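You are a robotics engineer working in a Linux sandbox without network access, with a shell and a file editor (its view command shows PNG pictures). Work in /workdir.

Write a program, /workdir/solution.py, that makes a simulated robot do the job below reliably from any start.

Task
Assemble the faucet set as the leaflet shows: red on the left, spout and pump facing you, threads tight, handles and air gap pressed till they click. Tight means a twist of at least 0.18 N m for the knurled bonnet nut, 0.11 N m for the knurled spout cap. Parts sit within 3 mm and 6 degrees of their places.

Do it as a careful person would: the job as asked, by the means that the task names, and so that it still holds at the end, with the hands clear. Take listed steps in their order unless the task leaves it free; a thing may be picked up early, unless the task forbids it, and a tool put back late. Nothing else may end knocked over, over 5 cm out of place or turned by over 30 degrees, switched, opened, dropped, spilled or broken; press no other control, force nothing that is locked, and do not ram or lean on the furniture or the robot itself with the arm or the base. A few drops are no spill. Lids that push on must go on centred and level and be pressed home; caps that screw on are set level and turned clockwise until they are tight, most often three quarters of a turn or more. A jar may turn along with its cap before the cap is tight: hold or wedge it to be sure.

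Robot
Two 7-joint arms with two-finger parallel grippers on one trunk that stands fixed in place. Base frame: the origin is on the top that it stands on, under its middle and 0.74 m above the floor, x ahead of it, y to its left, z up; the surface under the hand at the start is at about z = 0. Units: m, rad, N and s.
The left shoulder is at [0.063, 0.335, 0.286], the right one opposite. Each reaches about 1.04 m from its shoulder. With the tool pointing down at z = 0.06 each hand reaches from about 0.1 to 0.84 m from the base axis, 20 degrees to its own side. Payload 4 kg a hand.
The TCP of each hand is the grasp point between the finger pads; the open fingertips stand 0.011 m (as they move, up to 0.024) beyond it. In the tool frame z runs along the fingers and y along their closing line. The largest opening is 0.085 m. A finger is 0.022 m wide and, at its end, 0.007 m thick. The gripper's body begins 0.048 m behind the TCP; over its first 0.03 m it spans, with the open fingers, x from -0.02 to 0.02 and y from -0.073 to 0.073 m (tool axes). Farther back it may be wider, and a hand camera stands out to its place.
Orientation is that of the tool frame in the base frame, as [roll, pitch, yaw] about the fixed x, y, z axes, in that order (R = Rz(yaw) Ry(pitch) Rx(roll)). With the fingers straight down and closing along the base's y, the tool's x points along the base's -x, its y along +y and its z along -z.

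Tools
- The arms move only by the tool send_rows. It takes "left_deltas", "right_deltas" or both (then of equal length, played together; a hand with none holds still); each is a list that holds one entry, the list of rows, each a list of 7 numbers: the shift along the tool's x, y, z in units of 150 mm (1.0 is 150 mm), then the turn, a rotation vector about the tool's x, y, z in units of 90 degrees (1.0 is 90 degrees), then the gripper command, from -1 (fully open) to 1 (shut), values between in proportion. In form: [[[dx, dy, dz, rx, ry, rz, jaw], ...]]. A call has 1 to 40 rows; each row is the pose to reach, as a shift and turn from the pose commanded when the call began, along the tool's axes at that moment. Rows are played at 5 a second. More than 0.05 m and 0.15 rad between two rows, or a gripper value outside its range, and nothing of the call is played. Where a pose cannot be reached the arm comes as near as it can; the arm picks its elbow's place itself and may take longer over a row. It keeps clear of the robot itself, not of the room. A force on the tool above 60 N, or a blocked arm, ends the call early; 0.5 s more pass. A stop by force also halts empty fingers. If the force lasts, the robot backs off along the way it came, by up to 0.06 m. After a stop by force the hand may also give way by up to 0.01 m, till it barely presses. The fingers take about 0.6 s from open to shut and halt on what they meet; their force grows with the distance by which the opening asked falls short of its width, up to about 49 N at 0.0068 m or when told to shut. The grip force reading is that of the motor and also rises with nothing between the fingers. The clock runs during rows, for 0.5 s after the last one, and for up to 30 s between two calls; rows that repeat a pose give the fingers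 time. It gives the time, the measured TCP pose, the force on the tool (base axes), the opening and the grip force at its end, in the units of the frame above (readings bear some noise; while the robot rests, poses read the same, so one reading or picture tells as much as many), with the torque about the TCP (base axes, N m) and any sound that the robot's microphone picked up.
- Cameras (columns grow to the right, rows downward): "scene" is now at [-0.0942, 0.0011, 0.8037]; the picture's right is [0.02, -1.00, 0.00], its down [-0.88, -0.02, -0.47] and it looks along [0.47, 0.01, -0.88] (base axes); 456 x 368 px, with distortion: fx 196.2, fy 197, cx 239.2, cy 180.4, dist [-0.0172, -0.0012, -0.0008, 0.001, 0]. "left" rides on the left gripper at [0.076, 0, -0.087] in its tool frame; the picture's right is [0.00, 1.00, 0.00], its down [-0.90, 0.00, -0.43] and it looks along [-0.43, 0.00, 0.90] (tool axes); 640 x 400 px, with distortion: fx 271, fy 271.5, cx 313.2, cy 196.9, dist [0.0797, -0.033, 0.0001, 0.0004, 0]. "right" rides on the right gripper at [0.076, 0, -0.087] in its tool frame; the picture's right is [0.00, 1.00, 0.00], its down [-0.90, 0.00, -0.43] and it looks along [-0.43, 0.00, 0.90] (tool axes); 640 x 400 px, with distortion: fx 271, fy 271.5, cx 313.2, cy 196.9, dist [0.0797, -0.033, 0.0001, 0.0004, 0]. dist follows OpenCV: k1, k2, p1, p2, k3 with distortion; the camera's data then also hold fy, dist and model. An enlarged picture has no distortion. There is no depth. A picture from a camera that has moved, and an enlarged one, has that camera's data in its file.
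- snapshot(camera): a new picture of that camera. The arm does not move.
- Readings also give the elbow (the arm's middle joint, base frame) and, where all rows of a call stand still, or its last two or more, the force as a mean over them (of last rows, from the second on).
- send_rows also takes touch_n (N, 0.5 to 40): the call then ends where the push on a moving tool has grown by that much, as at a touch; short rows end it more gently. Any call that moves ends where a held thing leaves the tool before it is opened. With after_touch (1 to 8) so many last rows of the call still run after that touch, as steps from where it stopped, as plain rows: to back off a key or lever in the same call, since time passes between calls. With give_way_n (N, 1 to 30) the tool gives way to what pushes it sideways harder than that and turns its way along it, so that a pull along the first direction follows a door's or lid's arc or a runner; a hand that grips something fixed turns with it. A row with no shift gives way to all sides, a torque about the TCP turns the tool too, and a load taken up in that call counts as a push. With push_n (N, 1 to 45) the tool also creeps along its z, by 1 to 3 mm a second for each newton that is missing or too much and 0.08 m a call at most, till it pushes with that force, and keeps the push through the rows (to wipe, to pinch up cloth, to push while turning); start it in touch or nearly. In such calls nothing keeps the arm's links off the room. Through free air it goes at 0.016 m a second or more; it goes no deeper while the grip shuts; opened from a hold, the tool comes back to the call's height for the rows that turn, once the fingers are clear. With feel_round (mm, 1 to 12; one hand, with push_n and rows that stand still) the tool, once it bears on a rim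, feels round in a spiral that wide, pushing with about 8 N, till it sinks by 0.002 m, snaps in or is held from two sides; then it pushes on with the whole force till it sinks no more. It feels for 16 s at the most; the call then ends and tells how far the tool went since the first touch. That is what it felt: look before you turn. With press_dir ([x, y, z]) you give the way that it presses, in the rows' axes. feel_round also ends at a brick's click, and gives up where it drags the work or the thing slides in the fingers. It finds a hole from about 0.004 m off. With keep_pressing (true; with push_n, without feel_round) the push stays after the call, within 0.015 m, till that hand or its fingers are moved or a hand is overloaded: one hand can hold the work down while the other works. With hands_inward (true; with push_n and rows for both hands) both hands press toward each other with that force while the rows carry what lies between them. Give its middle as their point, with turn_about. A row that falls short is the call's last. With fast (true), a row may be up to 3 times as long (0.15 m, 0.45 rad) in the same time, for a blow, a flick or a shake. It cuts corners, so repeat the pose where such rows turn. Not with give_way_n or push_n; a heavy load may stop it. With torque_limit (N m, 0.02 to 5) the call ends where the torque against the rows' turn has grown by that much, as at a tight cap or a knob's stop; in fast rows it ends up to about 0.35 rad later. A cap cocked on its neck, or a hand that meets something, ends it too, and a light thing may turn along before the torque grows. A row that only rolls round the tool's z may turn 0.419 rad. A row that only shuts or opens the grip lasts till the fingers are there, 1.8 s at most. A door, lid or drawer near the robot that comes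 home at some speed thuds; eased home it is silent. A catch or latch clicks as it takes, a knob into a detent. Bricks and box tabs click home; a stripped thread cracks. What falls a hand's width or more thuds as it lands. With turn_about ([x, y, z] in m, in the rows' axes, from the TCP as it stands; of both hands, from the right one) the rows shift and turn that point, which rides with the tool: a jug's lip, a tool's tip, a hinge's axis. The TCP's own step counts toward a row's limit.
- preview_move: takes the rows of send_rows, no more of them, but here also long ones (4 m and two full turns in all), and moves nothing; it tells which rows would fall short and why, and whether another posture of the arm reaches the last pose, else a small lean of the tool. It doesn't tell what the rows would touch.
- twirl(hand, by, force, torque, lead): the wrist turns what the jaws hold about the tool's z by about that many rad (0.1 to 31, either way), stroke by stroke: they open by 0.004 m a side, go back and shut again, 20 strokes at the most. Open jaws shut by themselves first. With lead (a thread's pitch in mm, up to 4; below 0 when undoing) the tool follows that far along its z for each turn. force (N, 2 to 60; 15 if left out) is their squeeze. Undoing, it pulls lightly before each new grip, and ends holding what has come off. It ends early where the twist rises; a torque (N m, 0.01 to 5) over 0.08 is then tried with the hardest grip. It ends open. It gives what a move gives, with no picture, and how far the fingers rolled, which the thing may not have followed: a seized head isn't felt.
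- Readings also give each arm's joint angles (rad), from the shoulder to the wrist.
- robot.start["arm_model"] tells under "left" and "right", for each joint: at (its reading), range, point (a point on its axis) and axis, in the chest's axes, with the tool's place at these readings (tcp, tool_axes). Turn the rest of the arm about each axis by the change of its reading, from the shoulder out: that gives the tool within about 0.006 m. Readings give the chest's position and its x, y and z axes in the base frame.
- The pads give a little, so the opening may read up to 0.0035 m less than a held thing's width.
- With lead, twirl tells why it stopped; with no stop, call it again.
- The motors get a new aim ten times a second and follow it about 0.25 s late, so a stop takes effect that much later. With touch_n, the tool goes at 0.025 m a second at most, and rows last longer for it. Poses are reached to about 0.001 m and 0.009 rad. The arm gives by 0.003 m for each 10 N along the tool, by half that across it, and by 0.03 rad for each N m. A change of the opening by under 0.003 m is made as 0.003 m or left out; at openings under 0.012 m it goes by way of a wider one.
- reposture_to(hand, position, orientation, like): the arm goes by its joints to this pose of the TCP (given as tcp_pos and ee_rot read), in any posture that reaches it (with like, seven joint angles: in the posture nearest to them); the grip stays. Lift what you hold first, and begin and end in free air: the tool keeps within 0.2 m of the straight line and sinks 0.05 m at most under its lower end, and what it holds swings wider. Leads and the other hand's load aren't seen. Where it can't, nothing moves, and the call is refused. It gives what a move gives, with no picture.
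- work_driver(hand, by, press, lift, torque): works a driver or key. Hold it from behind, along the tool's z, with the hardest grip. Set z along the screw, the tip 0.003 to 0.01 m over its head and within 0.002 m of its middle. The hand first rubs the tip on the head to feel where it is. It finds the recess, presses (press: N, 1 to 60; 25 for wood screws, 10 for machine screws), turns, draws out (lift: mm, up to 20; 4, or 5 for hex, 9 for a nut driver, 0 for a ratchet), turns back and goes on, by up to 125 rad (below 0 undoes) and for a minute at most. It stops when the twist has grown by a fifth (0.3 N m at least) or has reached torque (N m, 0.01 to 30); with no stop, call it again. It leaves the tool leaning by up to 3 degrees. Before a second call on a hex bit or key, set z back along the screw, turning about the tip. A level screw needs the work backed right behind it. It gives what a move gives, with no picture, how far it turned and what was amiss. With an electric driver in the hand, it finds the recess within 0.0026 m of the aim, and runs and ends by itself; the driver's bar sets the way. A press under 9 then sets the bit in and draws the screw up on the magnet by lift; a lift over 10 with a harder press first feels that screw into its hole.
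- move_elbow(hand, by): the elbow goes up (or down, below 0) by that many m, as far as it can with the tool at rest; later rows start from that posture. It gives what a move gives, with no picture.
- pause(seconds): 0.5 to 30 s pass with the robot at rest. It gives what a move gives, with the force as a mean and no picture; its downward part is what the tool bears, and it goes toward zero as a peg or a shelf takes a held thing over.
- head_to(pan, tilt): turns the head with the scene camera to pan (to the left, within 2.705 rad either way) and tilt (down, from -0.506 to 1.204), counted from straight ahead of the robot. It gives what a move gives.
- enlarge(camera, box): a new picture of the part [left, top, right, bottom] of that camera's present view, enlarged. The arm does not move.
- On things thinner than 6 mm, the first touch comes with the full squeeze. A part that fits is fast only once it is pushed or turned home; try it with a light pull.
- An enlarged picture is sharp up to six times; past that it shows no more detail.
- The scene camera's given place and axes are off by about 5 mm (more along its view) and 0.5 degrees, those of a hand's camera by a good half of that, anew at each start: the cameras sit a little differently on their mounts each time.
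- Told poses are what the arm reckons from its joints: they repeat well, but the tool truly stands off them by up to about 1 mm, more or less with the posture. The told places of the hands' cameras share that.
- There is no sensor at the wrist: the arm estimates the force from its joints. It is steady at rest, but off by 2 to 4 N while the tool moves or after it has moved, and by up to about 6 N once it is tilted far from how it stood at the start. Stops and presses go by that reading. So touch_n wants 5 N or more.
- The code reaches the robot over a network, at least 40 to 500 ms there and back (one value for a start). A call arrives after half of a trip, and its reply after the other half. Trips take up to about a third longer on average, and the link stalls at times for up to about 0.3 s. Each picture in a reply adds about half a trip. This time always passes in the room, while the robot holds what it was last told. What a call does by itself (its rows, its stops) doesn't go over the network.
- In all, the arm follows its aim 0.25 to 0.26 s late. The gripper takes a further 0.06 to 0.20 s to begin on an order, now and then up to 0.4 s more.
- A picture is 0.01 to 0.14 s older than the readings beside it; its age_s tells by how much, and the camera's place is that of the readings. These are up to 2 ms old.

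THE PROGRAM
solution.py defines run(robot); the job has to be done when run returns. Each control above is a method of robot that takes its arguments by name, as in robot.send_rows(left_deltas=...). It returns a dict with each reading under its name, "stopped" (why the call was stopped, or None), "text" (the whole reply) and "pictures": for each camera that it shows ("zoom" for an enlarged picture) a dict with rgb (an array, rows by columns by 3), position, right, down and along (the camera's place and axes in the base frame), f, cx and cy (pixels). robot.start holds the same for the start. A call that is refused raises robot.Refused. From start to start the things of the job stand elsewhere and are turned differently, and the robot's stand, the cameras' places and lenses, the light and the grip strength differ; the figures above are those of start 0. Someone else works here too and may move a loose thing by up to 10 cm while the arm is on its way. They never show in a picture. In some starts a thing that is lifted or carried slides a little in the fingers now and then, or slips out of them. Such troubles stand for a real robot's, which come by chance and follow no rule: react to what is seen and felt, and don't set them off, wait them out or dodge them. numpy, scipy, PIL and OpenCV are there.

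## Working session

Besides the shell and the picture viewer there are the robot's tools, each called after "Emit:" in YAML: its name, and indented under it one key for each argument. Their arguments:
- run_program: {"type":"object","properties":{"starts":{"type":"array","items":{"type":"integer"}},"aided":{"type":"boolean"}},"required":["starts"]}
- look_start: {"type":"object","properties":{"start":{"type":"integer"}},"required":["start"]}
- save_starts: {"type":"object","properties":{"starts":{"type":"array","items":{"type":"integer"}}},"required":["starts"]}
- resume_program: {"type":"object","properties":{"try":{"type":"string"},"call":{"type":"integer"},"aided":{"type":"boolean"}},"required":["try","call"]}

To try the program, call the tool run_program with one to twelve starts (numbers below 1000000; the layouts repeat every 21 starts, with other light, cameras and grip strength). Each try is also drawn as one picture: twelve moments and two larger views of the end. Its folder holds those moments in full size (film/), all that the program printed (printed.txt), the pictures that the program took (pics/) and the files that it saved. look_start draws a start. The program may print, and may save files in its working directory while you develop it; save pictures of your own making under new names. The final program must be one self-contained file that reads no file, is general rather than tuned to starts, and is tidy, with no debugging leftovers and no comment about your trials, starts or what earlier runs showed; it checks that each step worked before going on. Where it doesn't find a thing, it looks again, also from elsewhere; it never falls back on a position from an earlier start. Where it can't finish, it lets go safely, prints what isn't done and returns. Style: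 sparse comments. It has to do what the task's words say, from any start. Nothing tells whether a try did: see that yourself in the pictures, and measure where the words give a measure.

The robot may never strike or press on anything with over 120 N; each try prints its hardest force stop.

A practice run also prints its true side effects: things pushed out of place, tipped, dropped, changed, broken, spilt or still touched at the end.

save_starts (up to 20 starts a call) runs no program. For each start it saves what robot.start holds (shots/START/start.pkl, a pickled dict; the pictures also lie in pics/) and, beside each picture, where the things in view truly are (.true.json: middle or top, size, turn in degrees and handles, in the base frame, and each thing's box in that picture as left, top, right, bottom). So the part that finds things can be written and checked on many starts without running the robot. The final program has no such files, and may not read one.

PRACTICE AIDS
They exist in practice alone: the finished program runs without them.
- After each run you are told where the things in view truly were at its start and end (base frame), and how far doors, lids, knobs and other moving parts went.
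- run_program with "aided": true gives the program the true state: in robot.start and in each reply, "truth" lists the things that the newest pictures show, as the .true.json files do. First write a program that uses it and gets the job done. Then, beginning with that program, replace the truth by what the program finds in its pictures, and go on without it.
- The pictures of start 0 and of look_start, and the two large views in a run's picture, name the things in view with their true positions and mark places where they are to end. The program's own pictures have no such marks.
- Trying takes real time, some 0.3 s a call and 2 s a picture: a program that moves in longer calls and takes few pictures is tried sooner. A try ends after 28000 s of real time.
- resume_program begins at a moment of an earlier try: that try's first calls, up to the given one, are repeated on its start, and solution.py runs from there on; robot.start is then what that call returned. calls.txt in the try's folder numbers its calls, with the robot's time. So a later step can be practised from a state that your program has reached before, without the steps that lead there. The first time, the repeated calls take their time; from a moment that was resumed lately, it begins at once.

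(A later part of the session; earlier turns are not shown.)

```bash
cd /workdir && mkdir -p tmp && python3 -c "
import json,pickle
from PIL import Image
import numpy as np
for s in range(21):
    T={}
    for c in ['scene','left','right']:
        for t in json.load(open(f'shots/{s}/pics/000_{c}.true.json'))['things']:
            T[(t['name'],tuple(t['centre']))]=t
    print('--',s)
    for k in sorted(T):
        t=T[k]; print('  ',t['name'],t['centre'],t['size'],t['yaw'],t['tilt'],t['foot_top_z'],{a:b for a,b in t.items() if a not in ('name','centre','size','yaw','tilt','foot_top_z','box')} or '')
for p in range(3):
    im=Image.new('RGB',(456*4,368*4-0))
    W,H=640,420
    im=Image.new('RGB',(W*3,H*3))
    for i in range(7):
        s=p*7+i
        a=Image.fromarray(pickle.load(open(f'shots/{s}/start.pkl','rb'))['pictures']['scene']['rgb']).crop((48,60,418,303)).resize((W,H),Image.LANCZOS)
        im.paste(a,(i%3*W,i//3*H))
    im.save(f'tmp/sc{p}.png')
"
```

```text
-- 0
   air gap cap [0.209, 0.309, 0.009] [0.035, 0.035, 0.018] -9.0 0 [0.0, 0.018] 
   air gap cover [0.336, -0.498, 0.023] [0.043, 0.043, 0.046] 6.0 0 [0.0, 0.046] 
   cold cartridge [0.184, -0.298, 0.032] [0.027, 0.027, 0.064] -27.0 0 [0.0, 0.064] 
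   cold faucet handle [0.602, -0.223, 0.034] [0.058, 0.058, 0.067] -175.0 0 [0.0, 0.067] 
   deck plate [0.13, -0.099, 0.01] [0.26, 0.056, 0.02] -82.0 0 [0.0, 0.02] 
   hot cartridge [0.541, 0.514, 0.032] [0.027, 0.027, 0.064] 137.0 0 [0.0, 0.064] 
   hot faucet handle [0.461, 0.232, 0.034] [0.058, 0.058, 0.067] 53.0 0 [0.0, 0.067] 
   knurled bonnet nut [0.257, 0.38, 0.009] [0.041, 0.041, 0.018] -17.0 0 [0.0, 0.018] 
   knurled bonnet nut [0.477, -0.119, 0.009] [0.041, 0.041, 0.018] -177.0 0 [0.0, 0.018] 
   knurled spout cap [0.629, -0.384, 0.012] [0.037, 0.037, 0.024] 103.0 0 [0.0, 0.024] 
   soap pump [0.494, 0.234, 0.009] [0.026, 0.087, 0.109] -170.0 90 [-0.01, 0.028] 
   soap pump collar [0.145, 0.205, 0.018] [0.04, 0.038, 0.036] -131.0 0 [0.0, 0.036] 
   swivel spout [0.436, -0.335, 0.056] [0.038, 0.202, 0.096] -90.0 3 [0.002, 0.11] 
-- 1
   air gap cap [0.57, 0.409, 0.009] [0.035, 0.035, 0.018] 177.0 0 [0.0, 0.018] 
   air gap cover [0.405, -0.305, 0.023] [0.043, 0.043, 0.046] -61.0 0 [0.0, 0.046] 
   cold cartridge [0.268, -0.172, 0.032] [0.027, 0.027, 0.064] -87.0 0 [0.0, 0.064] 
   cold faucet handle [0.468, -0.067, 0.034] [0.058, 0.058, 0.067] 132.0 0 [0.0, 0.067] 
   deck plate [0.157, 0.154, 0.01] [0.26, 0.056, 0.02] -103.0 0 [0.0, 0.02] 
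   hot cartridge [0.414, 0.336, 0.032] [0.027, 0.027, 0.064] -65.0 0 [0.0, 0.064] 
   hot faucet handle [0.504, 0.2, 0.034] [0.058, 0.058, 0.067] 112.0 0 [0.0, 0.067] 
   knurled bonnet nut [0.196, -0.319, 0.009] [0.041, 0.041, 0.018] 86.0 0 [0.0, 0.018] 
   knurled bonnet nut [0.239, 0.414, 0.009] [0.041, 0.041, 0.018] 8.0 0 [0.0, 0.018] 
   knurled spout cap [0.326, -0.494, 0.012] [0.037, 0.037, 0.024] 78.0 0 [0.0, 0.024] 
   soap pump [0.47, 0.385, 0.058] [0.026, 0.087, 0.109] -90.0 0 [0.003, 0.112] 
   soap pump collar [0.584, 0.285, 0.018] [0.04, 0.038, 0.036] -73.0 0 [0.0, 0.036] 
   swivel spout [0.436, -0.385, 0.056] [0.038, 0.202, 0.096] -90.0 3 [0.002, 0.11] 
-- 2
   air gap cap [0.422, 0.356, 0.009] [0.035, 0.035, 0.018] 38.0 0 [0.0, 0.018] 
   air gap cover [0.191, -0.335, 0.023] [0.043, 0.043, 0.046] 20.0 0 [0.0, 0.046] 
   cold cartridge [0.491, -0.577, 0.032] [0.027, 0.027, 0.064] -38.0 0 [0.0, 0.064] 
   cold faucet handle [0.492, -0.354, 0.034] [0.058, 0.058, 0.067] -1.0 0 [0.0, 0.067] 
   deck plate [0.224, -0.105, 0.01] [0.26, 0.056, 0.02] -81.0 0 [0.0, 0.02] 
   hot cartridge [0.261, 0.059, 0.032] [0.027, 0.027, 0.064] 86.0 0 [0.0, 0.064] 
   hot faucet handle [0.473, 0.174, 0.034] [0.058, 0.058, 0.067] 159.0 0 [0.0, 0.067] 
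   knurled bonnet nut [0.112, -0.216, 0.009] [0.041, 0.041, 0.018] -10.0 0 [0.0, 0.018] 
   knurled bonnet nut [0.372, 0.47, 0.009] [0.041, 0.041, 0.018] -79.0 0 [0.0, 0.018] 
   knurled spout cap [0.389, -0.6, 0.012] [0.037, 0.037, 0.024] -74.0 0 [0.0, 0.024] 
   soap pump [0.475, 0.292, 0.009] [0.026, 0.087, 0.109] 126.0 90 [-0.01, 0.028] 
   soap pump collar [0.212, 0.268, 0.018] [0.04, 0.038, 0.036] -80.0 0 [0.0, 0.036] 
   swivel spout [0.436, -0.485, 0.056] [0.038, 0.202, 0.096] -90.0 3 [0.002, 0.11] 
-- 3
   air gap cap [0.402, 0.574, 0.009] [0.035, 0.035, 0.018] 11.0 0 [0.0, 0.018] 
   air gap cover [0.165, -0.156, 0.023] [0.043, 0.043, 0.046] 55.0 0 [0.0, 0.046] 
   cold cartridge [0.221, -0.231, 0.032] [0.027, 0.027, 0.064] 65.0 0 [0.0, 0.064] 
   cold faucet handle [0.443, -0.197, 0.034] [0.058, 0.058, 0.067] -109.0 0 [0.0, 0.067] 
   deck plate [0.224, 0.071, 0.01] [0.26, 0.056, 0.02] -86.0 0 [0.0, 0.02] 
   hot cartridge [0.222, 0.248, 0.032] [0.027, 0.027, 0.064] -68.0 0 [0.0, 0.064] 
   hot faucet handle [0.421, 0.339, 0.034] [0.058, 0.058, 0.067] 54.0 0 [0.0, 0.067] 
   knurled bonnet nut [0.273, 0.6, 0.009] [0.041, 0.041, 0.018] -144.0 0 [0.0, 0.018] 
   knurled bonnet nut [0.464, 0.058, 0.009] [0.041, 0.041, 0.018] -3.0 0 [0.0, 0.018] 
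   knurled spout cap [0.069, -0.161, 0.012] [0.037, 0.037, 0.024] -148.0 0 [0.0, 0.024] 
   leaflet [0.685, 0.052, 0.133] [0.42, 0.193, 0.265] -90.0 0 [0.0, 0.265] 
   soap pump [0.47, 0.435, 0.058] [0.026, 0.087, 0.109] -90.0 0 [0.003, 0.112] 
   swivel spout [0.436, -0.335, 0.056] [0.038, 0.202, 0.096] -90.0 3 [0.002, 0.11] 
-- 4
   air gap cap [0.232, 0.323, 0.009] [0.035, 0.035, 0.018] -75.0 0 [0.0, 0.018] 
   air gap cover [0.205, -0.522, 0.023] [0.043, 0.043, 0.046] -53.0 0 [0.0, 0.046] 
   cold cartridge [0.156, -0.345, 0.032] [0.027, 0.027, 0.064] 144.0 0 [0.0, 0.064] 
   cold faucet handle [0.485, -0.278, 0.034] [0.058, 0.058, 0.067] -19.0 0 [0.0, 0.067] 
   deck plate [0.226, -0.014, 0.01] [0.26, 0.056, 0.02] -77.0 0 [0.0, 0.02] 
   hot cartridge [0.418, 0.287, 0.032] [0.027, 0.027, 0.064] 19.0 0 [0.0, 0.064] 
   hot faucet handle [0.504, 0.148, 0.034] [0.058, 0.058, 0.067] -13.0 0 [0.0, 0.067] 
   knurled bonnet nut [0.082, -0.133, 0.009] [0.041, 0.041, 0.018] 42.0 0 [0.0, 0.018] 
   knurled bonnet nut [0.174, 0.165, 0.009] [0.041, 0.041, 0.018] 0.0 0 [0.0, 0.018] 
   knurled spout cap [0.468, -0.467, 0.012] [0.037, 0.037, 0.024] -160.0 0 [0.0, 0.024] 
   leaflet [0.659, -0.066, 0.133] [0.42, 0.193, 0.265] -91.0 0 [0.0, 0.265] 
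   soap pump [0.47, 0.385, 0.058] [0.026, 0.087, 0.109] -90.0 0 [0.003, 0.112] 
   soap pump collar [0.176, 0.248, 0.018] [0.04, 0.038, 0.036] 154.0 0 [0.0, 0.036] 
   swivel spout [0.436, -0.385, 0.056] [0.038, 0.202, 0.096] -90.0 3 [0.002, 0.11] 
-- 5
   air gap cap [0.247, 0.097, 0.009] [0.035, 0.035, 0.018] 167.0 0 [0.0, 0.018] 
   air gap cover [0.264, -0.296, 0.023] [0.043, 0.043, 0.046] -173.0 0 [0.0, 0.046] 
   cold faucet handle [0.49, -0.312, 0.034] [0.058, 0.058, 0.067] 7.0 0 [0.0, 0.067] 
   deck plate [0.206, -0.125, 0.01] [0.26, 0.056, 0.02] -68.0 0 [0.0, 0.02] 
   hot cartridge [0.237, 0.459, 0.032] [0.027, 0.027, 0.064] -44.0 0 [0.0, 0.064] 
   hot faucet handle [0.407, 0.179, 0.034] [0.058, 0.058, 0.067] -102.0 0 [0.0, 0.067] 
   knurled bonnet nut [0.147, 0.25, 0.009] [0.041, 0.041, 0.018] 42.0 0 [0.0, 0.018] 
   knurled bonnet nut [0.494, -0.08, 0.009] [0.041, 0.041, 0.018] -52.0 0 [0.0, 0.018] 
   knurled spout cap [0.47, -0.578, 0.012] [0.037, 0.037, 0.024] 96.0 0 [0.0, 0.024] 
   leaflet [0.647, -0.11, 0.133] [0.42, 0.193, 0.265] -91.0 0 [0.0, 0.265] 
   soap pump [0.502, 0.11, 0.009] [0.026, 0.087, 0.109] -91.0 90 [-0.01, 0.028] 
   soap pump collar [0.242, 0.393, 0.018] [0.04, 0.038, 0.036] 33.0 0 [0.0, 0.036] 
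   swivel spout [0.436, -0.485, 0.056] [0.038, 0.202, 0.096] -90.0 3 [0.002, 0.11] 
-- 6
   air gap cap [0.396, 0.555, 0.009] [0.035, 0.035, 0.018] -21.0 0 [0.0, 0.018] 
   air gap cover [0.239, -0.289, 0.023] [0.043, 0.043, 0.046] 123.0 0 [0.0, 0.046] 
   cold cartridge [0.457, -0.101, 0.032] [0.027, 0.027, 0.064] 113.0 0 [0.0, 0.064] 
   cold faucet handle [0.435, -0.218, 0.034] [0.058, 0.058, 0.067] 106.0 0 [0.0, 0.067] 
   deck plate [0.456, 0.103, 0.01] [0.26, 0.056, 0.02] -88.0 0 [0.0, 0.02] 
   hot cartridge [0.29, 0.447, 0.032] [0.027, 0.027, 0.064] 19.0 0 [0.0, 0.064] 
   hot faucet handle [0.472, 0.317, 0.034] [0.058, 0.058, 0.067] 90.0 0 [0.0, 0.067] 
   knurled bonnet nut [0.197, 0.282, 0.009] [0.041, 0.041, 0.018] -115.0 0 [0.0, 0.018] 
   knurled bonnet nut [0.275, -0.405, 0.009] [0.041, 0.041, 0.018] -114.0 0 [0.0, 0.018] 
   knurled spout cap [0.178, -0.391, 0.012] [0.037, 0.037, 0.024] -168.0 0 [0.0, 0.024] 
   leaflet [0.607, -0.004, 0.133] [0.42, 0.193, 0.265] -91.0 0 [0.0, 0.265] 
   soap pump [0.505, 0.487, 0.009] [0.026, 0.087, 0.109] 64.0 90 [-0.01, 0.028] 
   soap pump collar [0.202, 0.206, 0.018] [0.04, 0.038, 0.036] 27.0 0 [0.0, 0.036] 
   swivel spout [0.436, -0.335, 0.056] [0.038, 0.202, 0.096] -90.0 3 [0.002, 0.11] 
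-- 7
   air gap cap [0.087, 0.042, 0.009] [0.035, 0.035, 0.018] -144.0 0 [0.0, 0.018] 
   air gap cover [0.566, -0.445, 0.023] [0.043, 0.043, 0.046] -123.0 0 [0.0, 0.046] 
   cabinet screw box [0.47, -0.61, 0.038] [0.11, 0.07, 0.075] -6.0 0 [0.0, 0.075] 
   cold cartridge [0.476, -0.285, 0.032] [0.027, 0.027, 0.064] 126.0 0 [0.0, 0.064] 
   cold faucet handle [0.461, -0.207, 0.034] [0.058, 0.058, 0.067] 37.0 0 [0.0, 0.067] 
   deck plate [0.182, -0.111, 0.01] [0.26, 0.056, 0.02] -93.0 0 [0.0, 0.02] 
   hot cartridge [0.184, 0.05, 0.032] [0.027, 0.027, 0.064] -1.0 0 [0.0, 0.064] 
   hot faucet handle [0.375, 0.25, 0.034] [0.058, 0.058, 0.067] -123.0 0 [0.0, 0.067] 
   knurled bonnet nut [0.22, 0.441, 0.009] [0.041, 0.041, 0.018] 45.0 0 [0.0, 0.018] 
   knurled bonnet nut [0.372, -0.499, 0.009] [0.041, 0.041, 0.018] 48.0 0 [0.0, 0.018] 
   knurled spout cap [0.422, -0.367, 0.012] [0.037, 0.037, 0.024] -134.0 0 [0.0, 0.024] 
   leaflet [0.628, -0.018, 0.133] [0.42, 0.193, 0.265] -88.0 0 [0.0, 0.265] 
   silicone tube [0.67, -0.63, 0.145] [0.047, 0.047, 0.29] -90.0 0 [0.0, 0.29] 
   soap pump [0.462, 0.389, 0.009] [0.026, 0.087, 0.109] 158.0 90 [-0.01, 0.028] 
   soap pump collar [0.075, 0.214, 0.018] [0.04, 0.038, 0.036] -45.0 0 [0.0, 0.036] 
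   swivel spout [0.386, -0.435, 0.056] [0.038, 0.202, 0.096] -90.0 3 [0.002, 0.11] 
-- 8
   air gap cap [0.374, 0.489, 0.009] [0.035, 0.035, 0.018] 115.0 0 [0.0, 0.018] 
   air gap cover [0.232, -0.016, 0.023] [0.043, 0.043, 0.046] 174.0 0 [0.0, 0.046] 
   cold cartridge [0.556, -0.067, 0.032] [0.027, 0.027, 0.064] -49.0 0 [0.0, 0.064] 
   cold faucet handle [0.495, -0.09, 0.034] [0.058, 0.058, 0.067] -90.0 0 [0.0, 0.067] 
   deck plate [0.192, 0.403, 0.01] [0.26, 0.056, 0.02] 72.0 0 [0.0, 0.02] 
   hot cartridge [0.159, 0.214, 0.032] [0.027, 0.027, 0.064] -177.0 0 [0.0, 0.064] 
   hot faucet handle [0.512, 0.472, 0.034] [0.058, 0.058, 0.067] -52.0 0 [0.0, 0.067] 
   knurled bonnet nut [0.301, 0.719, 0.009] [0.041, 0.041, 0.018] -35.0 0 [0.0, 0.018] 
   knurled bonnet nut [0.501, 0.156, 0.009] [0.041, 0.041, 0.018] 22.0 0 [0.0, 0.018] 
   knurled spout cap [0.453, 0.034, 0.012] [0.037, 0.037, 0.024] -157.0 0 [0.0, 0.024] 
   soap pump [0.722, 0.71, 0.009] [0.026, 0.087, 0.109] -78.0 90 [-0.01, 0.028] 
   soap pump collar [0.577, 0.557, 0.018] [0.04, 0.038, 0.036] 85.0 0 [0.0, 0.036] 
   swivel spout [0.436, -0.185, 0.056] [0.038, 0.202, 0.096] -90.0 3 [0.002, 0.11] 
-- 9
   air gap cap [0.164, 0.395, 0.009] [0.035, 0.035, 0.018] 0.0 0 [0.0, 0.018] 
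   air gap cover [0.23, -0.293, 0.023] [0.043, 0.043, 0.046] 142.0 0 [0.0, 0.046] 
   cold cartridge [0.472, -0.18, 0.032] [0.027, 0.027, 0.064] -178.0 0 [0.0, 0.064] 
   cold faucet handle [0.495, -0.25, 0.034] [0.058, 0.058, 0.067] -92.0 0 [0.0, 0.067] 
   deck plate [0.139, 0.085, 0.01] [0.26, 0.056, 0.02] -65.0 0 [0.0, 0.02] 
   hot cartridge [0.494, 0.261, 0.032] [0.027, 0.027, 0.064] -22.0 0 [0.0, 0.064] 
   hot faucet handle [0.405, 0.317, 0.034] [0.058, 0.058, 0.067] -91.0 0 [0.0, 0.067] 
   knurled bonnet nut [0.172, 0.483, 0.009] [0.041, 0.041, 0.018] -102.0 0 [0.0, 0.018] 
   knurled bonnet nut [0.238, -0.16, 0.009] [0.041, 0.041, 0.018] 162.0 0 [0.0, 0.018] 
   knurled spout cap [0.487, -0.112, 0.012] [0.037, 0.037, 0.024] -118.0 0 [0.0, 0.024] 
   leaflet [0.672, 0.024, 0.133] [0.42, 0.193, 0.265] -98.0 0 [0.0, 0.265] 
   soap pump [0.512, 0.489, 0.009] [0.026, 0.087, 0.109] 153.0 90 [-0.01, 0.028] 
   soap pump collar [0.401, 0.403, 0.02] [0.04, 0.038, 0.036] -20.0 8 [-0.001, 0.041] 
   swivel spout [0.436, -0.335, 0.056] [0.038, 0.202, 0.096] -90.0 3 [0.002, 0.11] 
-- 10
   air gap cap [0.609, 0.464, 0.009] [0.035, 0.035, 0.018] -51.0 0 [0.0, 0.018] 
   air gap cover [0.358, -0.522, 0.023] [0.043, 0.043, 0.046] 89.0 0 [0.0, 0.046] 
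   cold cartridge [0.221, -0.34, 0.032] [0.027, 0.027, 0.064] -45.0 0 [0.0, 0.064] 
   cold faucet handle [0.446, -0.263, 0.034] [0.058, 0.058, 0.067] -176.0 0 [0.0, 0.067] 
   deck plate [0.23, -0.04, 0.01] [0.26, 0.056, 0.02] 51.0 0 [0.0, 0.02] 
   hot cartridge [0.225, 0.331, 0.032] [0.027, 0.027, 0.064] 32.0 0 [0.0, 0.064] 
   hot faucet handle [0.587, 0.313, 0.034] [0.058, 0.058, 0.067] -121.0 0 [0.0, 0.067] 
   knurled bonnet nut [0.097, 0.16, 0.009] [0.041, 0.041, 0.018] 136.0 0 [0.0, 0.018] 
   knurled bonnet nut [0.225, -0.262, 0.009] [0.041, 0.041, 0.018] 122.0 0 [0.0, 0.018] 
   knurled spout cap [0.59, -0.28, 0.012] [0.037, 0.037, 0.024] 60.0 0 [0.0, 0.024] 
   leaflet [0.654, 0.006, 0.133] [0.42, 0.193, 0.265] -92.0 0 [0.0, 0.265] 
   soap pump [0.479, 0.538, 0.009] [0.026, 0.087, 0.109] -90.0 90 [-0.01, 0.028] 
   soap pump collar [0.355, 0.502, 0.018] [0.04, 0.038, 0.036] -10.0 0 [0.0, 0.036] 
   swivel spout [0.436, -0.385, 0.056] [0.038, 0.202, 0.096] -90.0 3 [0.002, 0.11] 
-- 11
   air gap cap [0.148, 0.169, 0.009] [0.035, 0.035, 0.018] 36.0 0 [0.0, 0.018] 
   air gap cover [0.326, -0.492, 0.023] [0.043, 0.043, 0.046] -62.0 0 [0.0, 0.046] 
   cold cartridge [0.489, -0.12, 0.032] [0.027, 0.027, 0.064] -169.0 0 [0.0, 0.064] 
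   cold faucet handle [0.41, -0.306, 0.034] [0.058, 0.058, 0.067] -2.0 0 [0.0, 0.067] 
   deck plate [0.198, -0.033, 0.01] [0.26, 0.056, 0.02] -84.0 0 [0.0, 0.02] 
   hot cartridge [0.351, 0.457, 0.032] [0.027, 0.027, 0.064] 14.0 0 [0.0, 0.064] 
   hot faucet handle [0.502, 0.114, 0.034] [0.058, 0.058, 0.067] 67.0 0 [0.0, 0.067] 
   knurled bonnet nut [0.172, -0.497, 0.009] [0.041, 0.041, 0.018] -112.0 0 [0.0, 0.018] 
   knurled bonnet nut [0.634, 0.283, 0.009] [0.041, 0.041, 0.018] -31.0 0 [0.0, 0.018] 
   knurled spout cap [0.614, -0.346, 0.012] [0.037, 0.037, 0.024] 68.0 0 [0.0, 0.024] 
   soap pump [0.51, 0.357, 0.009] [0.026, 0.087, 0.109] 13.0 90 [-0.01, 0.028] 
   soap pump collar [0.218, 0.271, 0.018] [0.04, 0.038, 0.036] -103.0 0 [0.0, 0.036] 
   swivel spout [0.436, -0.385, 0.056] [0.038, 0.202, 0.096] -90.0 3 [0.002, 0.11] 
-- 12
   air gap cap [0.631, 0.364, 0.009] [0.035, 0.035, 0.018] 38.0 0 [0.0, 0.018] 
   air gap cover [0.207, -0.401, 0.023] [0.043, 0.043, 0.046] 167.0 0 [0.0, 0.046] 
   cold cartridge [0.635, -0.212, 0.032] [0.027, 0.027, 0.064] 138.0 0 [0.0, 0.064] 
   cold faucet handle [0.449, -0.271, 0.034] [0.058, 0.058, 0.067] 40.0 0 [0.0, 0.067] 
   deck plate [0.203, 0.156, 0.01] [0.26, 0.056, 0.02] 114.0 0 [0.0, 0.02] 
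   hot cartridge [0.482, 0.438, 0.032] [0.027, 0.027, 0.064] -28.0 0 [0.0, 0.064] 
   hot faucet handle [0.462, 0.249, 0.034] [0.058, 0.058, 0.067] 34.0 0 [0.0, 0.067] 
   knurled bonnet nut [0.165, -0.234, 0.009] [0.041, 0.041, 0.018] 135.0 0 [0.0, 0.018] 
   knurled bonnet nut [0.225, 0.47, 0.009] [0.041, 0.041, 0.018] 67.0 0 [0.0, 0.018] 
   knurled spout cap [0.391, -0.555, 0.012] [0.037, 0.037, 0.024] -173.0 0 [0.0, 0.024] 
   soap pump [0.47, 0.385, 0.058] [0.026, 0.087, 0.109] -90.0 0 [0.003, 0.112] 
   soap pump collar [0.564, 0.464, 0.018] [0.04, 0.038, 0.036] 52.0 0 [0.0, 0.036] 
   swivel spout [0.436, -0.385, 0.056] [0.038, 0.202, 0.096] -90.0 3 [0.002, 0.11] 
-- 13
   air gap cap [0.476, 0.09, 0.009] [0.035, 0.035, 0.018] -85.0 0 [0.0, 0.018] 
   air gap cover [0.157, -0.251, 0.023] [0.043, 0.043, 0.046] -2.0 0 [0.0, 0.046] 
   cold cartridge [0.505, -0.034, 0.032] [0.027, 0.027, 0.064] 70.0 0 [0.0, 0.064] 
   cold faucet handle [0.482, -0.178, 0.034] [0.058, 0.058, 0.067] -87.0 0 [0.0, 0.067] 
   deck plate [0.217, 0.087, 0.01] [0.26, 0.056, 0.02] -100.0 0 [0.0, 0.02] 
   hot cartridge [0.434, 0.319, 0.032] [0.027, 0.027, 0.064] -176.0 0 [0.0, 0.064] 
   hot faucet handle [0.492, 0.224, 0.034] [0.058, 0.058, 0.067] -96.0 0 [0.0, 0.067] 
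   knurled bonnet nut [0.334, 0.554, 0.009] [0.041, 0.041, 0.018] -149.0 0 [0.0, 0.018] 
   knurled bonnet nut [0.647, -0.402, 0.009] [0.041, 0.041, 0.018] -26.0 0 [0.0, 0.018] 
   knurled spout cap [0.414, -0.519, 0.012] [0.037, 0.037, 0.024] 179.0 0 [0.0, 0.024] 
   leaflet [0.674, 0.008, 0.133] [0.42, 0.193, 0.265] -82.0 0 [0.0, 0.265] 
   soap pump [0.486, 0.417, 0.009] [0.026, 0.087, 0.109] -154.0 90 [-0.01, 0.028] 
   soap pump collar [0.187, 0.341, 0.018] [0.04, 0.038, 0.036] -111.0 0 [0.0, 0.036] 
   swivel spout [0.436, -0.385, 0.056] [0.038, 0.202, 0.096] -90.0 3 [0.002, 0.11] 
-- 14
   air gap cap [0.152, 0.339, 0.009] [0.035, 0.035, 0.018] -169.0 0 [0.0, 0.018] 
   air gap cover [0.613, -0.047, 0.023] [0.043, 0.043, 0.046] 3.0 0 [0.0, 0.046] 
   cold cartridge [0.328, -0.341, 0.032] [0.027, 0.027, 0.064] 170.0 0 [0.0, 0.064] 
   cold faucet handle [0.43, -0.058, 0.034] [0.058, 0.058, 0.067] -26.0 0 [0.0, 0.067] 
   deck plate [0.121, 0.107, 0.01] [0.26, 0.056, 0.02] -98.0 0 [0.0, 0.02] 
   hot cartridge [0.19, 0.592, 0.032] [0.027, 0.027, 0.064] 143.0 0 [0.0, 0.064] 
   hot faucet handle [0.43, 0.411, 0.034] [0.058, 0.058, 0.067] 127.0 0 [0.0, 0.067] 
   knurled bonnet nut [0.24, -0.356, 0.009] [0.041, 0.041, 0.018] 135.0 0 [0.0, 0.018] 
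   knurled bonnet nut [0.285, 0.679, 0.009] [0.041, 0.041, 0.018] 72.0 0 [0.0, 0.018] 
   knurled spout cap [0.153, -0.103, 0.012] [0.037, 0.037, 0.024] 145.0 0 [0.0, 0.024] 
   leaflet [0.603, 0.22, 0.133] [0.42, 0.193, 0.265] -92.0 0 [0.0, 0.265] 
   soap pump [0.463, 0.516, 0.009] [0.026, 0.087, 0.109] 92.0 90 [-0.01, 0.028] 
   soap pump collar [0.497, 0.613, 0.018] [0.04, 0.038, 0.036] -54.0 0 [0.0, 0.036] 
   swivel spout [0.386, -0.185, 0.056] [0.038, 0.202, 0.096] -90.0 3 [0.002, 0.11] 
-- 15
   air gap cap [0.195, 0.041, 0.009] [0.035, 0.035, 0.018] 109.0 0 [0.0, 0.018] 
   air gap cover [0.38, -0.49, 0.023] [0.043, 0.043, 0.046] -30.0 0 [0.0, 0.046] 
   cold cartridge [0.173, -0.307, 0.032] [0.027, 0.027, 0.064] -95.0 0 [0.0, 0.064] 
   cold faucet handle [0.478, -0.461, 0.034] [0.058, 0.058, 0.067] -94.0 0 [0.0, 0.067] 
   deck plate [0.13, -0.168, 0.01] [0.26, 0.056, 0.02] 37.0 0 [0.0, 0.02] 
   hot cartridge [0.468, -0.199, 0.032] [0.027, 0.027, 0.064] -37.0 0 [0.0, 0.064] 
   hot faucet handle [0.439, 0.061, 0.034] [0.058, 0.058, 0.067] -99.0 0 [0.0, 0.067] 
   knurled bonnet nut [0.355, -0.686, 0.009] [0.041, 0.041, 0.018] 50.0 0 [0.0, 0.018] 
   knurled bonnet nut [0.452, 0.143, 0.009] [0.041, 0.041, 0.018] -120.0 0 [0.0, 0.018] 
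   knurled spout cap [0.626, -0.477, 0.012] [0.037, 0.037, 0.024] 4.0 0 [0.0, 0.024] 
   leaflet [0.652, -0.142, 0.133] [0.42, 0.193, 0.265] -93.0 0 [0.0, 0.265] 
   soap pump [0.483, 0.241, 0.009] [0.026, 0.087, 0.109] 91.0 90 [-0.01, 0.028] 
   soap pump collar [0.338, 0.322, 0.018] [0.04, 0.038, 0.036] -134.0 0 [0.0, 0.036] 
   swivel spout [0.436, -0.585, 0.056] [0.038, 0.202, 0.096] -90.0 3 [0.002, 0.11] 
-- 16
   air gap cap [0.326, 0.574, 0.009] [0.035, 0.035, 0.018] 69.0 0 [0.0, 0.018] 
   air gap cover [0.242, -0.35, 0.023] [0.043, 0.043, 0.046] 7.0 0 [0.0, 0.046] 
   cold cartridge [0.102, -0.191, 0.032] [0.027, 0.027, 0.064] -18.0 0 [0.0, 0.064] 
   cold faucet handle [0.461, -0.144, 0.034] [0.058, 0.058, 0.067] 10.0 0 [0.0, 0.067] 
   deck plate [0.209, 0.066, 0.01] [0.26, 0.056, 0.02] -102.0 0 [0.0, 0.02] 
   hot cartridge [0.319, 0.462, 0.032] [0.027, 0.027, 0.064] -55.0 0 [0.0, 0.064] 
   hot faucet handle [0.464, 0.259, 0.034] [0.058, 0.058, 0.067] 13.0 0 [0.0, 0.067] 
   knurled bonnet nut [0.219, 0.361, 0.009] [0.041, 0.041, 0.018] -70.0 0 [0.0, 0.018] 
   knurled bonnet nut [0.256, -0.425, 0.009] [0.041, 0.041, 0.018] -142.0 0 [0.0, 0.018] 
   knurled spout cap [0.376, -0.175, 0.012] [0.037, 0.037, 0.024] -101.0 0 [0.0, 0.024] 
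   leaflet [0.662, 0.059, 0.133] [0.42, 0.193, 0.265] -79.0 0 [0.0, 0.265] 
   soap pump [0.494, 0.456, 0.009] [0.026, 0.087, 0.109] -54.0 90 [-0.01, 0.028] 
   soap pump collar [0.251, 0.491, 0.018] [0.04, 0.038, 0.036] 86.0 0 [0.0, 0.036] 
   swivel spout [0.436, -0.285, 0.056] [0.038, 0.202, 0.096] -90.0 3 [0.002, 0.11] 
-- 17
   air gap cap [0.343, 0.213, 0.009] [0.035, 0.035, 0.018] -14.0 0 [0.0, 0.018] 
   air gap cover [0.317, -0.553, 0.023] [0.043, 0.043, 0.046] 134.0 0 [0.0, 0.046] 
   cold cartridge [0.409, -0.257, 0.032] [0.027, 0.027, 0.064] -13.0 0 [0.0, 0.064] 
   cold faucet handle [0.423, -0.337, 0.034] [0.058, 0.058, 0.067] -115.0 0 [0.0, 0.067] 
   deck plate [0.166, -0.143, 0.01] [0.26, 0.056, 0.02] -136.0 0 [0.0, 0.02] 
   hot cartridge [0.509, 0.3, 0.032] [0.027, 0.027, 0.064] -9.0 0 [0.0, 0.064] 
   hot faucet handle [0.523, 0.197, 0.034] [0.058, 0.058, 0.067] -111.0 0 [0.0, 0.067] 
   knurled bonnet nut [0.403, -0.014, 0.009] [0.041, 0.041, 0.018] 47.0 0 [0.0, 0.018] 
   knurled bonnet nut [0.46, -0.167, 0.009] [0.041, 0.041, 0.018] -8.0 0 [0.0, 0.018] 
   knurled spout cap [0.163, -0.456, 0.012] [0.037, 0.037, 0.024] -93.0 0 [0.0, 0.024] 
   leaflet [0.622, -0.111, 0.133] [0.42, 0.193, 0.265] -98.0 0 [0.0, 0.265] 
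   soap pump [0.463, 0.361, 0.009] [0.026, 0.087, 0.109] 108.0 90 [-0.01, 0.028] 
   soap pump collar [0.137, 0.053, 0.018] [0.04, 0.038, 0.036] -102.0 0 [0.0, 0.036] 
   swivel spout [0.386, -0.435, 0.056] [0.038, 0.202, 0.096] -90.0 3 [0.002, 0.11] 
-- 18
   air gap cap [0.558, 0.561, 0.009] [0.035, 0.035, 0.018] 152.0 0 [0.0, 0.018] 
   air gap cover [0.203, -0.038, 0.023] [0.043, 0.043, 0.046] 171.0 0 [0.0, 0.046] 
   cold cartridge [0.203, -0.134, 0.032] [0.027, 0.027, 0.064] 135.0 0 [0.0, 0.064] 
   cold faucet handle [0.467, -0.096, 0.034] [0.058, 0.058, 0.067] -61.0 0 [0.0, 0.067] 
   deck plate [0.111, 0.028, 0.01] [0.26, 0.056, 0.02] 80.0 0 [0.0, 0.02] 
   hot cartridge [0.149, 0.615, 0.032] [0.027, 0.027, 0.064] -132.0 0 [0.0, 0.064] 
   hot faucet handle [0.381, 0.482, 0.034] [0.058, 0.058, 0.067] -51.0 0 [0.0, 0.067] 
   knurled bonnet nut [0.162, 0.453, 0.009] [0.041, 0.041, 0.018] 125.0 0 [0.0, 0.018] 
   knurled bonnet nut [0.591, -0.167, 0.009] [0.041, 0.041, 0.018] -92.0 0 [0.0, 0.018] 
   knurled spout cap [0.374, -0.251, 0.012] [0.037, 0.037, 0.024] -177.0 0 [0.0, 0.024] 
   leaflet [0.558, 0.188, 0.133] [0.42, 0.193, 0.265] -105.0 0 [0.0, 0.265] 
   soap pump [0.444, 0.67, 0.009] [0.026, 0.087, 0.109] -6.0 90 [-0.01, 0.028] 
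   soap pump collar [0.53, 0.497, 0.018] [0.04, 0.038, 0.036] 177.0 0 [0.0, 0.036] 
   swivel spout [0.386, -0.185, 0.056] [0.038, 0.202, 0.096] -90.0 3 [0.002, 0.11] 
-- 19
   air gap cap [0.284, 0.298, 0.009] [0.035, 0.035, 0.018] -145.0 0 [0.0, 0.018] 
   air gap cover [0.186, -0.332, 0.023] [0.043, 0.043, 0.046] -17.0 0 [0.0, 0.046] 
   cold cartridge [0.464, -0.107, 0.032] [0.027, 0.027, 0.064] -31.0 0 [0.0, 0.064] 
   cold faucet handle [0.426, -0.415, 0.034] [0.058, 0.058, 0.067] -77.0 0 [0.0, 0.067] 
   deck plate [0.147, -0.092, 0.01] [0.26, 0.056, 0.02] 61.0 0 [0.0, 0.02] 
   hot cartridge [0.244, 0.072, 0.032] [0.027, 0.027, 0.064] -154.0 0 [0.0, 0.064] 
   hot faucet handle [0.49, 0.148, 0.034] [0.058, 0.058, 0.067] -120.0 0 [0.0, 0.067] 
   knurled bonnet nut [0.562, 0.336, 0.009] [0.041, 0.041, 0.018] 122.0 0 [0.0, 0.018] 
   knurled spout cap [0.38, -0.668, 0.012] [0.037, 0.037, 0.024] 49.0 0 [0.0, 0.024] 
   leaflet [0.672, -0.131, 0.133] [0.42, 0.193, 0.265] -82.0 0 [0.0, 0.265] 
   soap pump [0.509, 0.355, 0.009] [0.026, 0.087, 0.109] 173.0 90 [-0.01, 0.028] 
   soap pump collar [0.471, -0.039, 0.018] [0.04, 0.038, 0.036] 139.0 0 [0.0, 0.036] 
   swivel spout [0.436, -0.485, 0.056] [0.038, 0.202, 0.096] -90.0 3 [0.002, 0.11] 
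-- 20
   air gap cap [0.279, 0.42, 0.009] [0.035, 0.035, 0.018] 92.0 0 [0.0, 0.018] 
   air gap cover [0.476, -0.235, 0.023] [0.043, 0.043, 0.046] -129.0 0 [0.0, 0.046] 
   cold cartridge [0.244, -0.309, 0.032] [0.027, 0.027, 0.064] 177.0 0 [0.0, 0.064] 
   cold faucet handle [0.619, -0.199, 0.034] [0.058, 0.058, 0.067] -103.0 0 [0.0, 0.067] 
   deck plate [0.2, -0.055, 0.01] [0.26, 0.056, 0.02] 92.0 0 [0.0, 0.02] 
   hot cartridge [0.502, 0.518, 0.032] [0.027, 0.027, 0.064] 159.0 0 [0.0, 0.064] 
   hot faucet handle [0.471, 0.285, 0.034] [0.058, 0.058, 0.067] 129.0 0 [0.0, 0.067] 
   knurled bonnet nut [0.355, -0.467, 0.009] [0.041, 0.041, 0.018] 180.0 0 [0.0, 0.018] 
   knurled bonnet nut [0.65, 0.393, 0.009] [0.041, 0.041, 0.018] -57.0 0 [0.0, 0.018] 
   knurled spout cap [0.22, -0.247, 0.012] [0.037, 0.037, 0.024] 137.0 0 [0.0, 0.024] 
   soap pump [0.48, 0.445, 0.009] [0.026, 0.087, 0.109] -113.0 90 [-0.01, 0.028] 
   soap pump collar [0.195, 0.539, 0.018] [0.04, 0.038, 0.036] 157.0 0 [0.0, 0.036] 
   swivel spout [0.436, -0.335, 0.056] [0.038, 0.202, 0.096] -90.0 3 [0.002, 0.11] 
```

View /workdir/tmp/sc0.png

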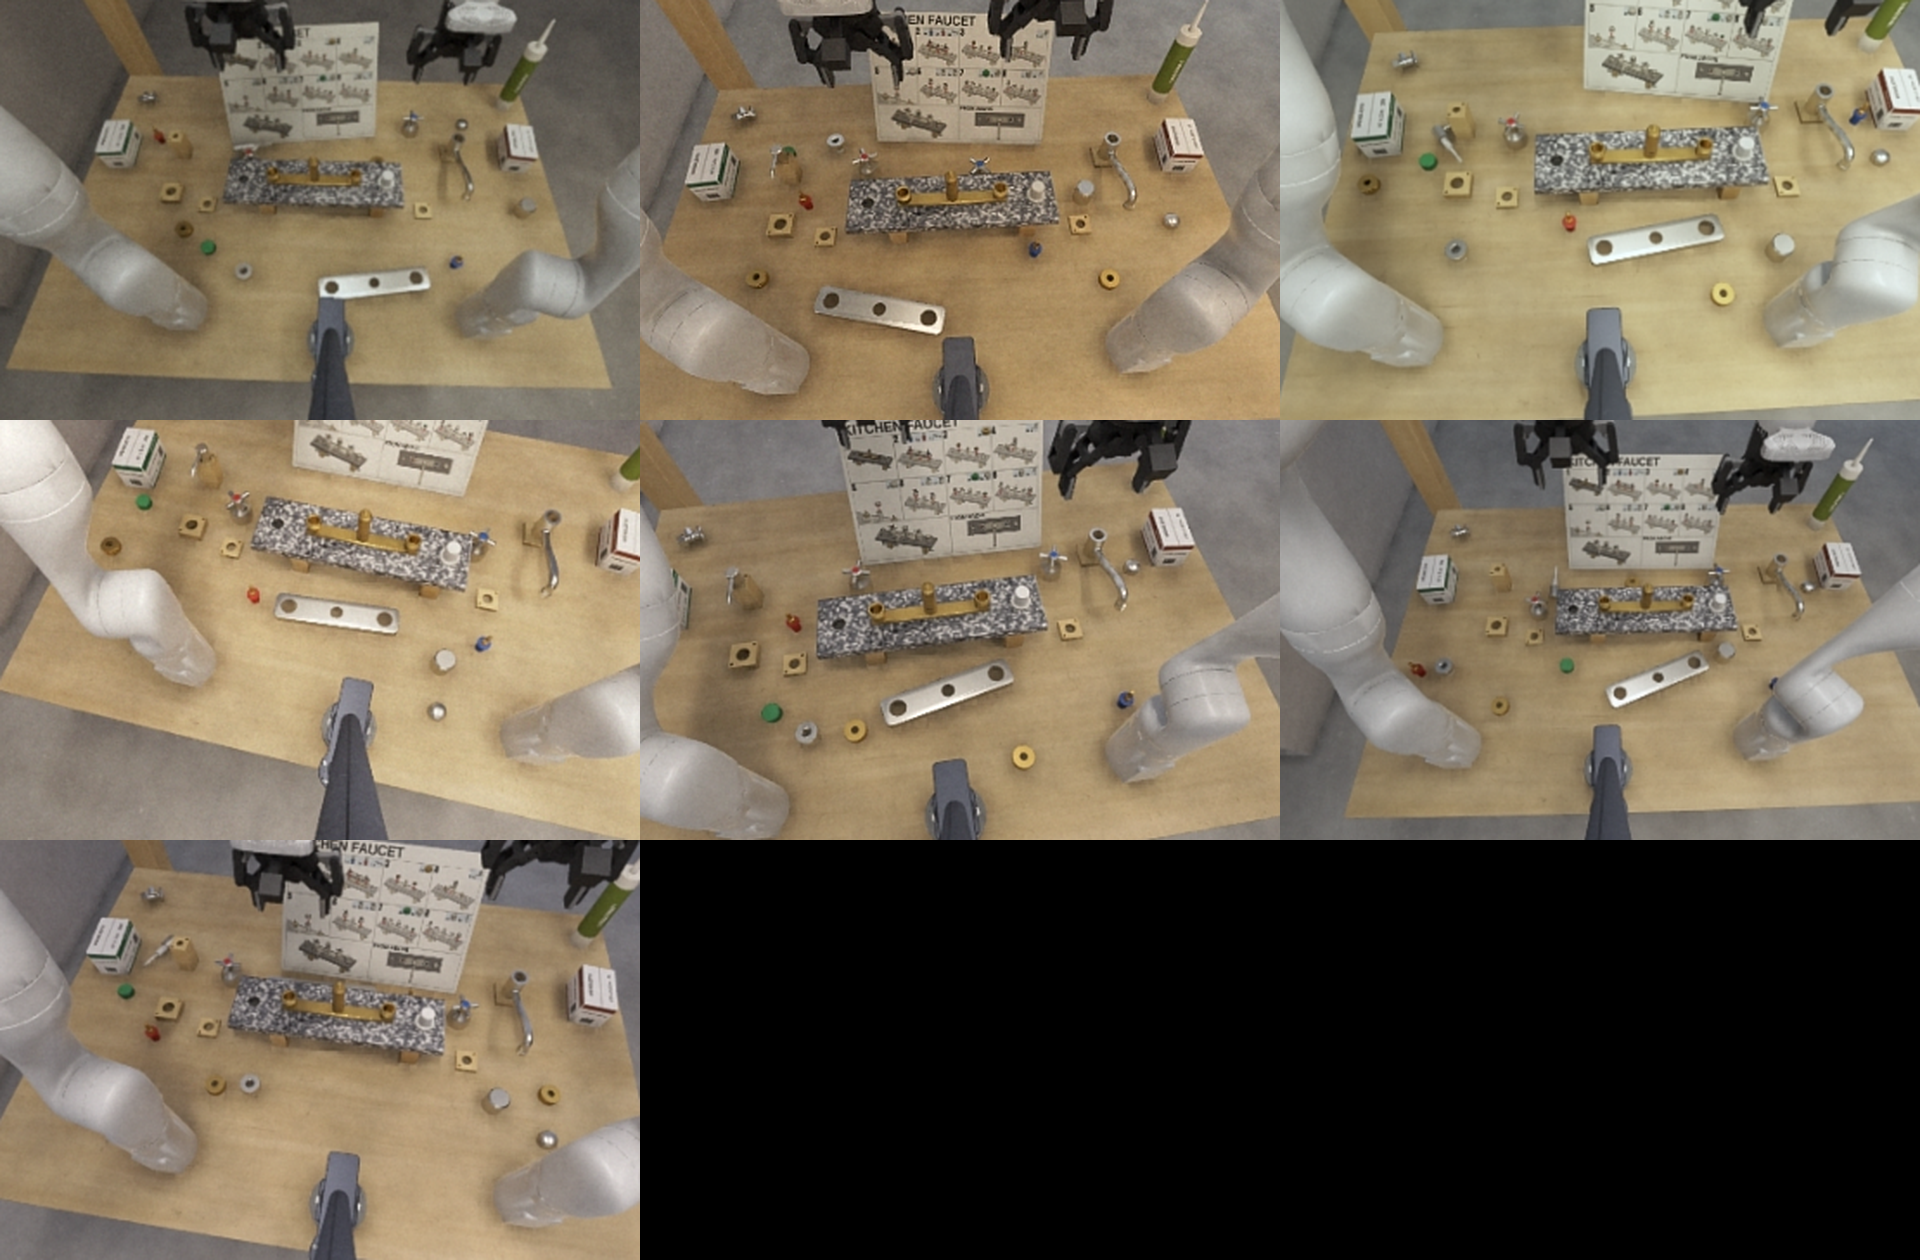

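```bash
cd /workdir && cat > base.py <<'EOF'
import numpy as np, cv2, pickle
from scipy.spatial.transform import Rotation as Rot, Slerp

DOWN = np.diag([-1.0, 1.0, -1.0])
def Rz(a): return Rot.from_rotvec([0, 0, a]).as_matrix()
def Ry(a): return Rot.from_rotvec([0, a, 0]).as_matrix()
def Rx(a): return Rot.from_rotvec([a, 0, 0]).as_matrix()
def down(yaw=0.0): return Rz(yaw) @ DOWN
def jaw_of(w): return float(np.clip(1 - 2 * w / 0.085, -1, 1))

class Arm:
    def __init__(s, robot, name):
        s.r, s.n = robot, name
        s.last = robot.start
        s.sync(robot.start); s.jaw = jaw_of(robot.start[name + '_grip_width'])
    def sync(s, d):
        s.p = np.array(d[s.n + '_tcp_pos']); s.R = Rot.from_euler('xyz', d[s.n + '_ee_rot']).as_matrix()
    def rows(s, p, R, jaw, step=0.045, astep=0.14, hold=0):
        d = s.R.T @ (p - s.p); rv = Rot.from_matrix(s.R.T @ R).as_rotvec()
        n = max(1, int(np.ceil(max(np.linalg.norm(d) / step, np.linalg.norm(rv) / astep))))
        return [[*(d * min(1, i / n) / 0.15), *(rv * min(1, i / n) / (np.pi / 2)), jaw] for i in range(1, n + 1 + hold)]
    def go(s, p=None, R=None, w=None, step=0.045, astep=0.14, hold=0, show=True, **kw):
        p = s.p if p is None else np.array(p, float); R = s.R if R is None else R
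        if w is not None: s.jaw = jaw_of(w)
        rows = s.rows(p, R, s.jaw, step, astep, hold)
        d = s.r.send_rows(**{s.n + '_deltas': [[[float(v) for v in r] for r in rows]]}, **kw)
        s.last = d
        s.p, s.R = p, R
        if d['stopped'] or kw: s.sync(d)
        if show: print(s.n, 'go', np.round(p, 4), '->', d[s.n + '_tcp_pos'], d[s.n + '_ee_rot'], 'F', d[s.n + '_wrist_force'], 'w', d[s.n + '_grip_width'], d[s.n + '_finger_force'], 't', d['time_s'], d['stopped'])
        return d
EOF
cat base.py > solution.py; cat >> solution.py <<'EOF'

def run(robot):
    L, R = Arm(robot, 'left'), Arm(robot, 'right')
    d = L.go([0.35, 0.5, 0.42]); print(d['text']); print(d.keys(), d['pictures'].keys())
    R.go([0.35, -0.5, 0.42])
    d = robot.head_to(pan=0.0, tilt=0.75); print(d['text'], d['pictures'].keys())
    d = robot.enlarge(camera='scene', box=[160, 130, 284, 230]); print(d['text'], {k: (v if k != 'rgb' else v.shape) for k, v in d['pictures']['zoom'].items()})
    robot.head_to(pan=0.0, tilt=1.1)
    robot.enlarge(camera='scene', box=[160, 100, 312, 223])
    # hand camera on the leaflet
    L.go([0.42, 0.08, 0.32], Ry(-0.5) @ down())
    robot.snapshot(camera='left')
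    for b in ([120, 40, 520, 360], [160, 60, 330, 200], [310, 60, 480, 200], [160, 180, 330, 320], [310, 180, 480, 320]):
        d = robot.enlarge(camera='left', box=b); print(d['text'], {k: (v if k != 'rgb' else v.shape) for k, v in d['pictures']['zoom'].items()})
    print(d.get('truth'))
    print([m for m in dir(robot) if not m.startswith('_')])
EOF
```

```text
(no output)
```

Emit:
run_program:
  starts: [0]
  aided: true

```text
start 0: the program ran to its end; ended at 17 s after 13 calls; force stops 0; side effects: none; picture: runs/003_start0/film.png
truly, at the start (base frame, m): hot cartridge middle [0.541, 0.514, 0.032], turned 137.0 degrees; cold cartridge middle [0.184, -0.298, 0.032], turned -27.0 degrees; deck plate middle [0.13, -0.099, 0.01], turned -82.0 degrees; swivel spout middle [0.436, -0.335, 0.056], turned -90.0 degrees; soap pump collar middle [0.145, 0.205, 0.018], turned -131.0 degrees; soap pump middle [0.494, 0.234, 0.009], turned -170.0 degrees; knurled bonnet nut middle [0.257, 0.38, 0.009], turned -17.0 degrees; hot faucet handle middle [0.461, 0.232, 0.034], turned 53.0 degrees; knurled bonnet nut middle [0.477, -0.119, 0.009], turned -177.0 degrees; cold faucet handle middle [0.602, -0.223, 0.034], turned -175.0 degrees; knurled spout cap middle [0.629, -0.384, 0.012], turned 103.0 degrees; air gap cap middle [0.209, 0.309, 0.009], turned -9.0 degrees; air gap cover middle [0.336, -0.498, 0.023], turned 6.0 degrees
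truly, at the end (base frame, m): hot cartridge middle [0.541, 0.514, 0.032], turned 137.0 degrees; cold cartridge middle [0.184, -0.298, 0.032], turned -27.0 degrees; deck plate middle [0.13, -0.099, 0.01], turned -82.0 degrees; swivel spout middle [0.436, -0.335, 0.056], turned -90.0 degrees; soap pump collar middle [0.145, 0.205, 0.018], turned -131.0 degrees; soap pump middle [0.494, 0.234, 0.009], turned -170.0 degrees; knurled bonnet nut middle [0.257, 0.38, 0.009], turned -17.0 degrees; hot faucet handle middle [0.461, 0.232, 0.034], turned 53.0 degrees; knurled bonnet nut middle [0.477, -0.119, 0.009], turned -177.0 degrees; cold faucet handle middle [0.602, -0.223, 0.034], turned -175.0 degrees; knurled spout cap middle [0.629, -0.384, 0.012], turned 103.0 degrees; air gap cap middle [0.209, 0.309, 0.009], turned -9.0 degrees; air gap cover middle [0.336, -0.498, 0.023], turned 6.0 degrees; leaflet middle [0.65, 0.102, 0.133], turned -84.0 degrees; cabinet screw box middle [0.52, -0.51, 0.038], turned -6.0 degrees
 times; it has an f, cx and cy of its own {'position': array([0.311 , 0.0796, 0.3599]), 'right': array([ 8.0e-04,  1.0e+00, -1.5e-03]), 'down': array([5.890e-01, 6.000e-04, 8.082e-01]), 'along': array([ 0.8082, -0.0015, -0.589 ]), 'f': 779.4, 'cx': 90.5, 'cy': 48.5, 'age_s': 0.125, 'rgb': (397, 640, 3)}
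[{'name': 'hot cartridge', 'centre': [0.541, 0.514, 0.032], 'size': [0.027, 0.027, 0.064], 'yaw': 137.0, 'tilt': 0, 'foot_top_z': [0.0, 0.064]}, {'name': 'cold cartridge', 'centre': [0.184, -0.298, 0.032], 'size': [0.027, 0.027, 0.064], 'yaw': -27.0, 'tilt': 0, 'foot_top_z': [0.0, 0.064]}, {'name': 'deck plate', 'centre': [0.13, -0.099, 0.01], 'size': [0.26, 0.056, 0.02], 'yaw': -82.0, 'tilt': 0, 'foot_top_z': [0.0, 0.02]}, {'name': 'swivel spout', 'centre': [0.436, -0.335, 0.056], 'size': [0.038, 0.202, 0.096], 'yaw': -90.0, 'tilt': 3, 'foot_top_z': [0.002, 0.11]}, {'name': 'soap pump collar', 'centre': [0.145, 0.205, 0.018], 'size': [0.04, 0.038, 0.036], 'yaw': -131.0, 'tilt': 0, 'foot_top_z': [0.0, 0.036]}, {'name': 'soap pump', 'centre': [0.494, 0.234, 0.009], 'size': [0.026, 0.087, 0.109], 'yaw': -170.0, 'tilt': 90, 'foot_top_z': [-0.01, 0.028]}, {'name': 'knurled bonnet nut', 'centre': [0.257, 0.38, 0.009], 'size': [0.041, 0.041, 0.018], 'yaw': -17.0, 'tilt': 0, 'foot_top_z': [0.0, 0.018]}, {'name': 'hot faucet handle', 'centre': [0.461, 0.232, 0.034], 'size': [0.058, 0.058, 0.067], 'yaw': 53.0, 'tilt': 0, 'foot_top_z': [0.0, 0.067]}, {'name': 'knurled bonnet nut', 'centre': [0.477, -0.119, 0.009], 'size': [0.041, 0.041, 0.018], 'yaw': -177.0, 'tilt': 0, 'foot_top_z': [0.0, 0.018]}, {'name': 'cold faucet handle', 'centre': [0.602, -0.223, 0.034], 'size': [0.058, 0.058, 0.067], 'yaw': -175.0, 'tilt': 0, 'foot_top_z': [0.0, 0.067]}, {'name': 'knurled spout cap', 'centre': [0.629, -0.384, 0.012], 'size': [0.037, 0.037, 0.024], 'yaw': 103.0, 'tilt': 0, 'foot_top_z': [0.0, 0.024]}, {'name': 'air gap cap', 'centre': [0.209, 0.309, 0.009], 'size': [0.035, 0.035, 0.018], 'yaw': -9.0, 'tilt': 0, 'foot_top_z': [0.0, 0.018]}, {'name': 'air gap cover', 'centre': [0.336, -0.498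, 0.023], 'size': [0.043, 0.043, 0.046], 'yaw': 6.0, 'tilt': 0, 'foot_top_z': [0.0, 0.046]}, {'name': 'leaflet', 'centre': [0.65, 0.102, 0.133], 'size': [0.42, 0.193, 0.265], 'yaw': -84.0, 'tilt': 0, 'foot_top_z': [0.0, 0.265]}, {'name': 'cabinet screw box', 'centre': [0.52, -0.51, 0.038], 'size': [0.11, 0.07, 0.075], 'yaw': -6.0, 'tilt': 0, 'foot_top_z': [0.0, 0.075]}]
['Refused', 'start']
```

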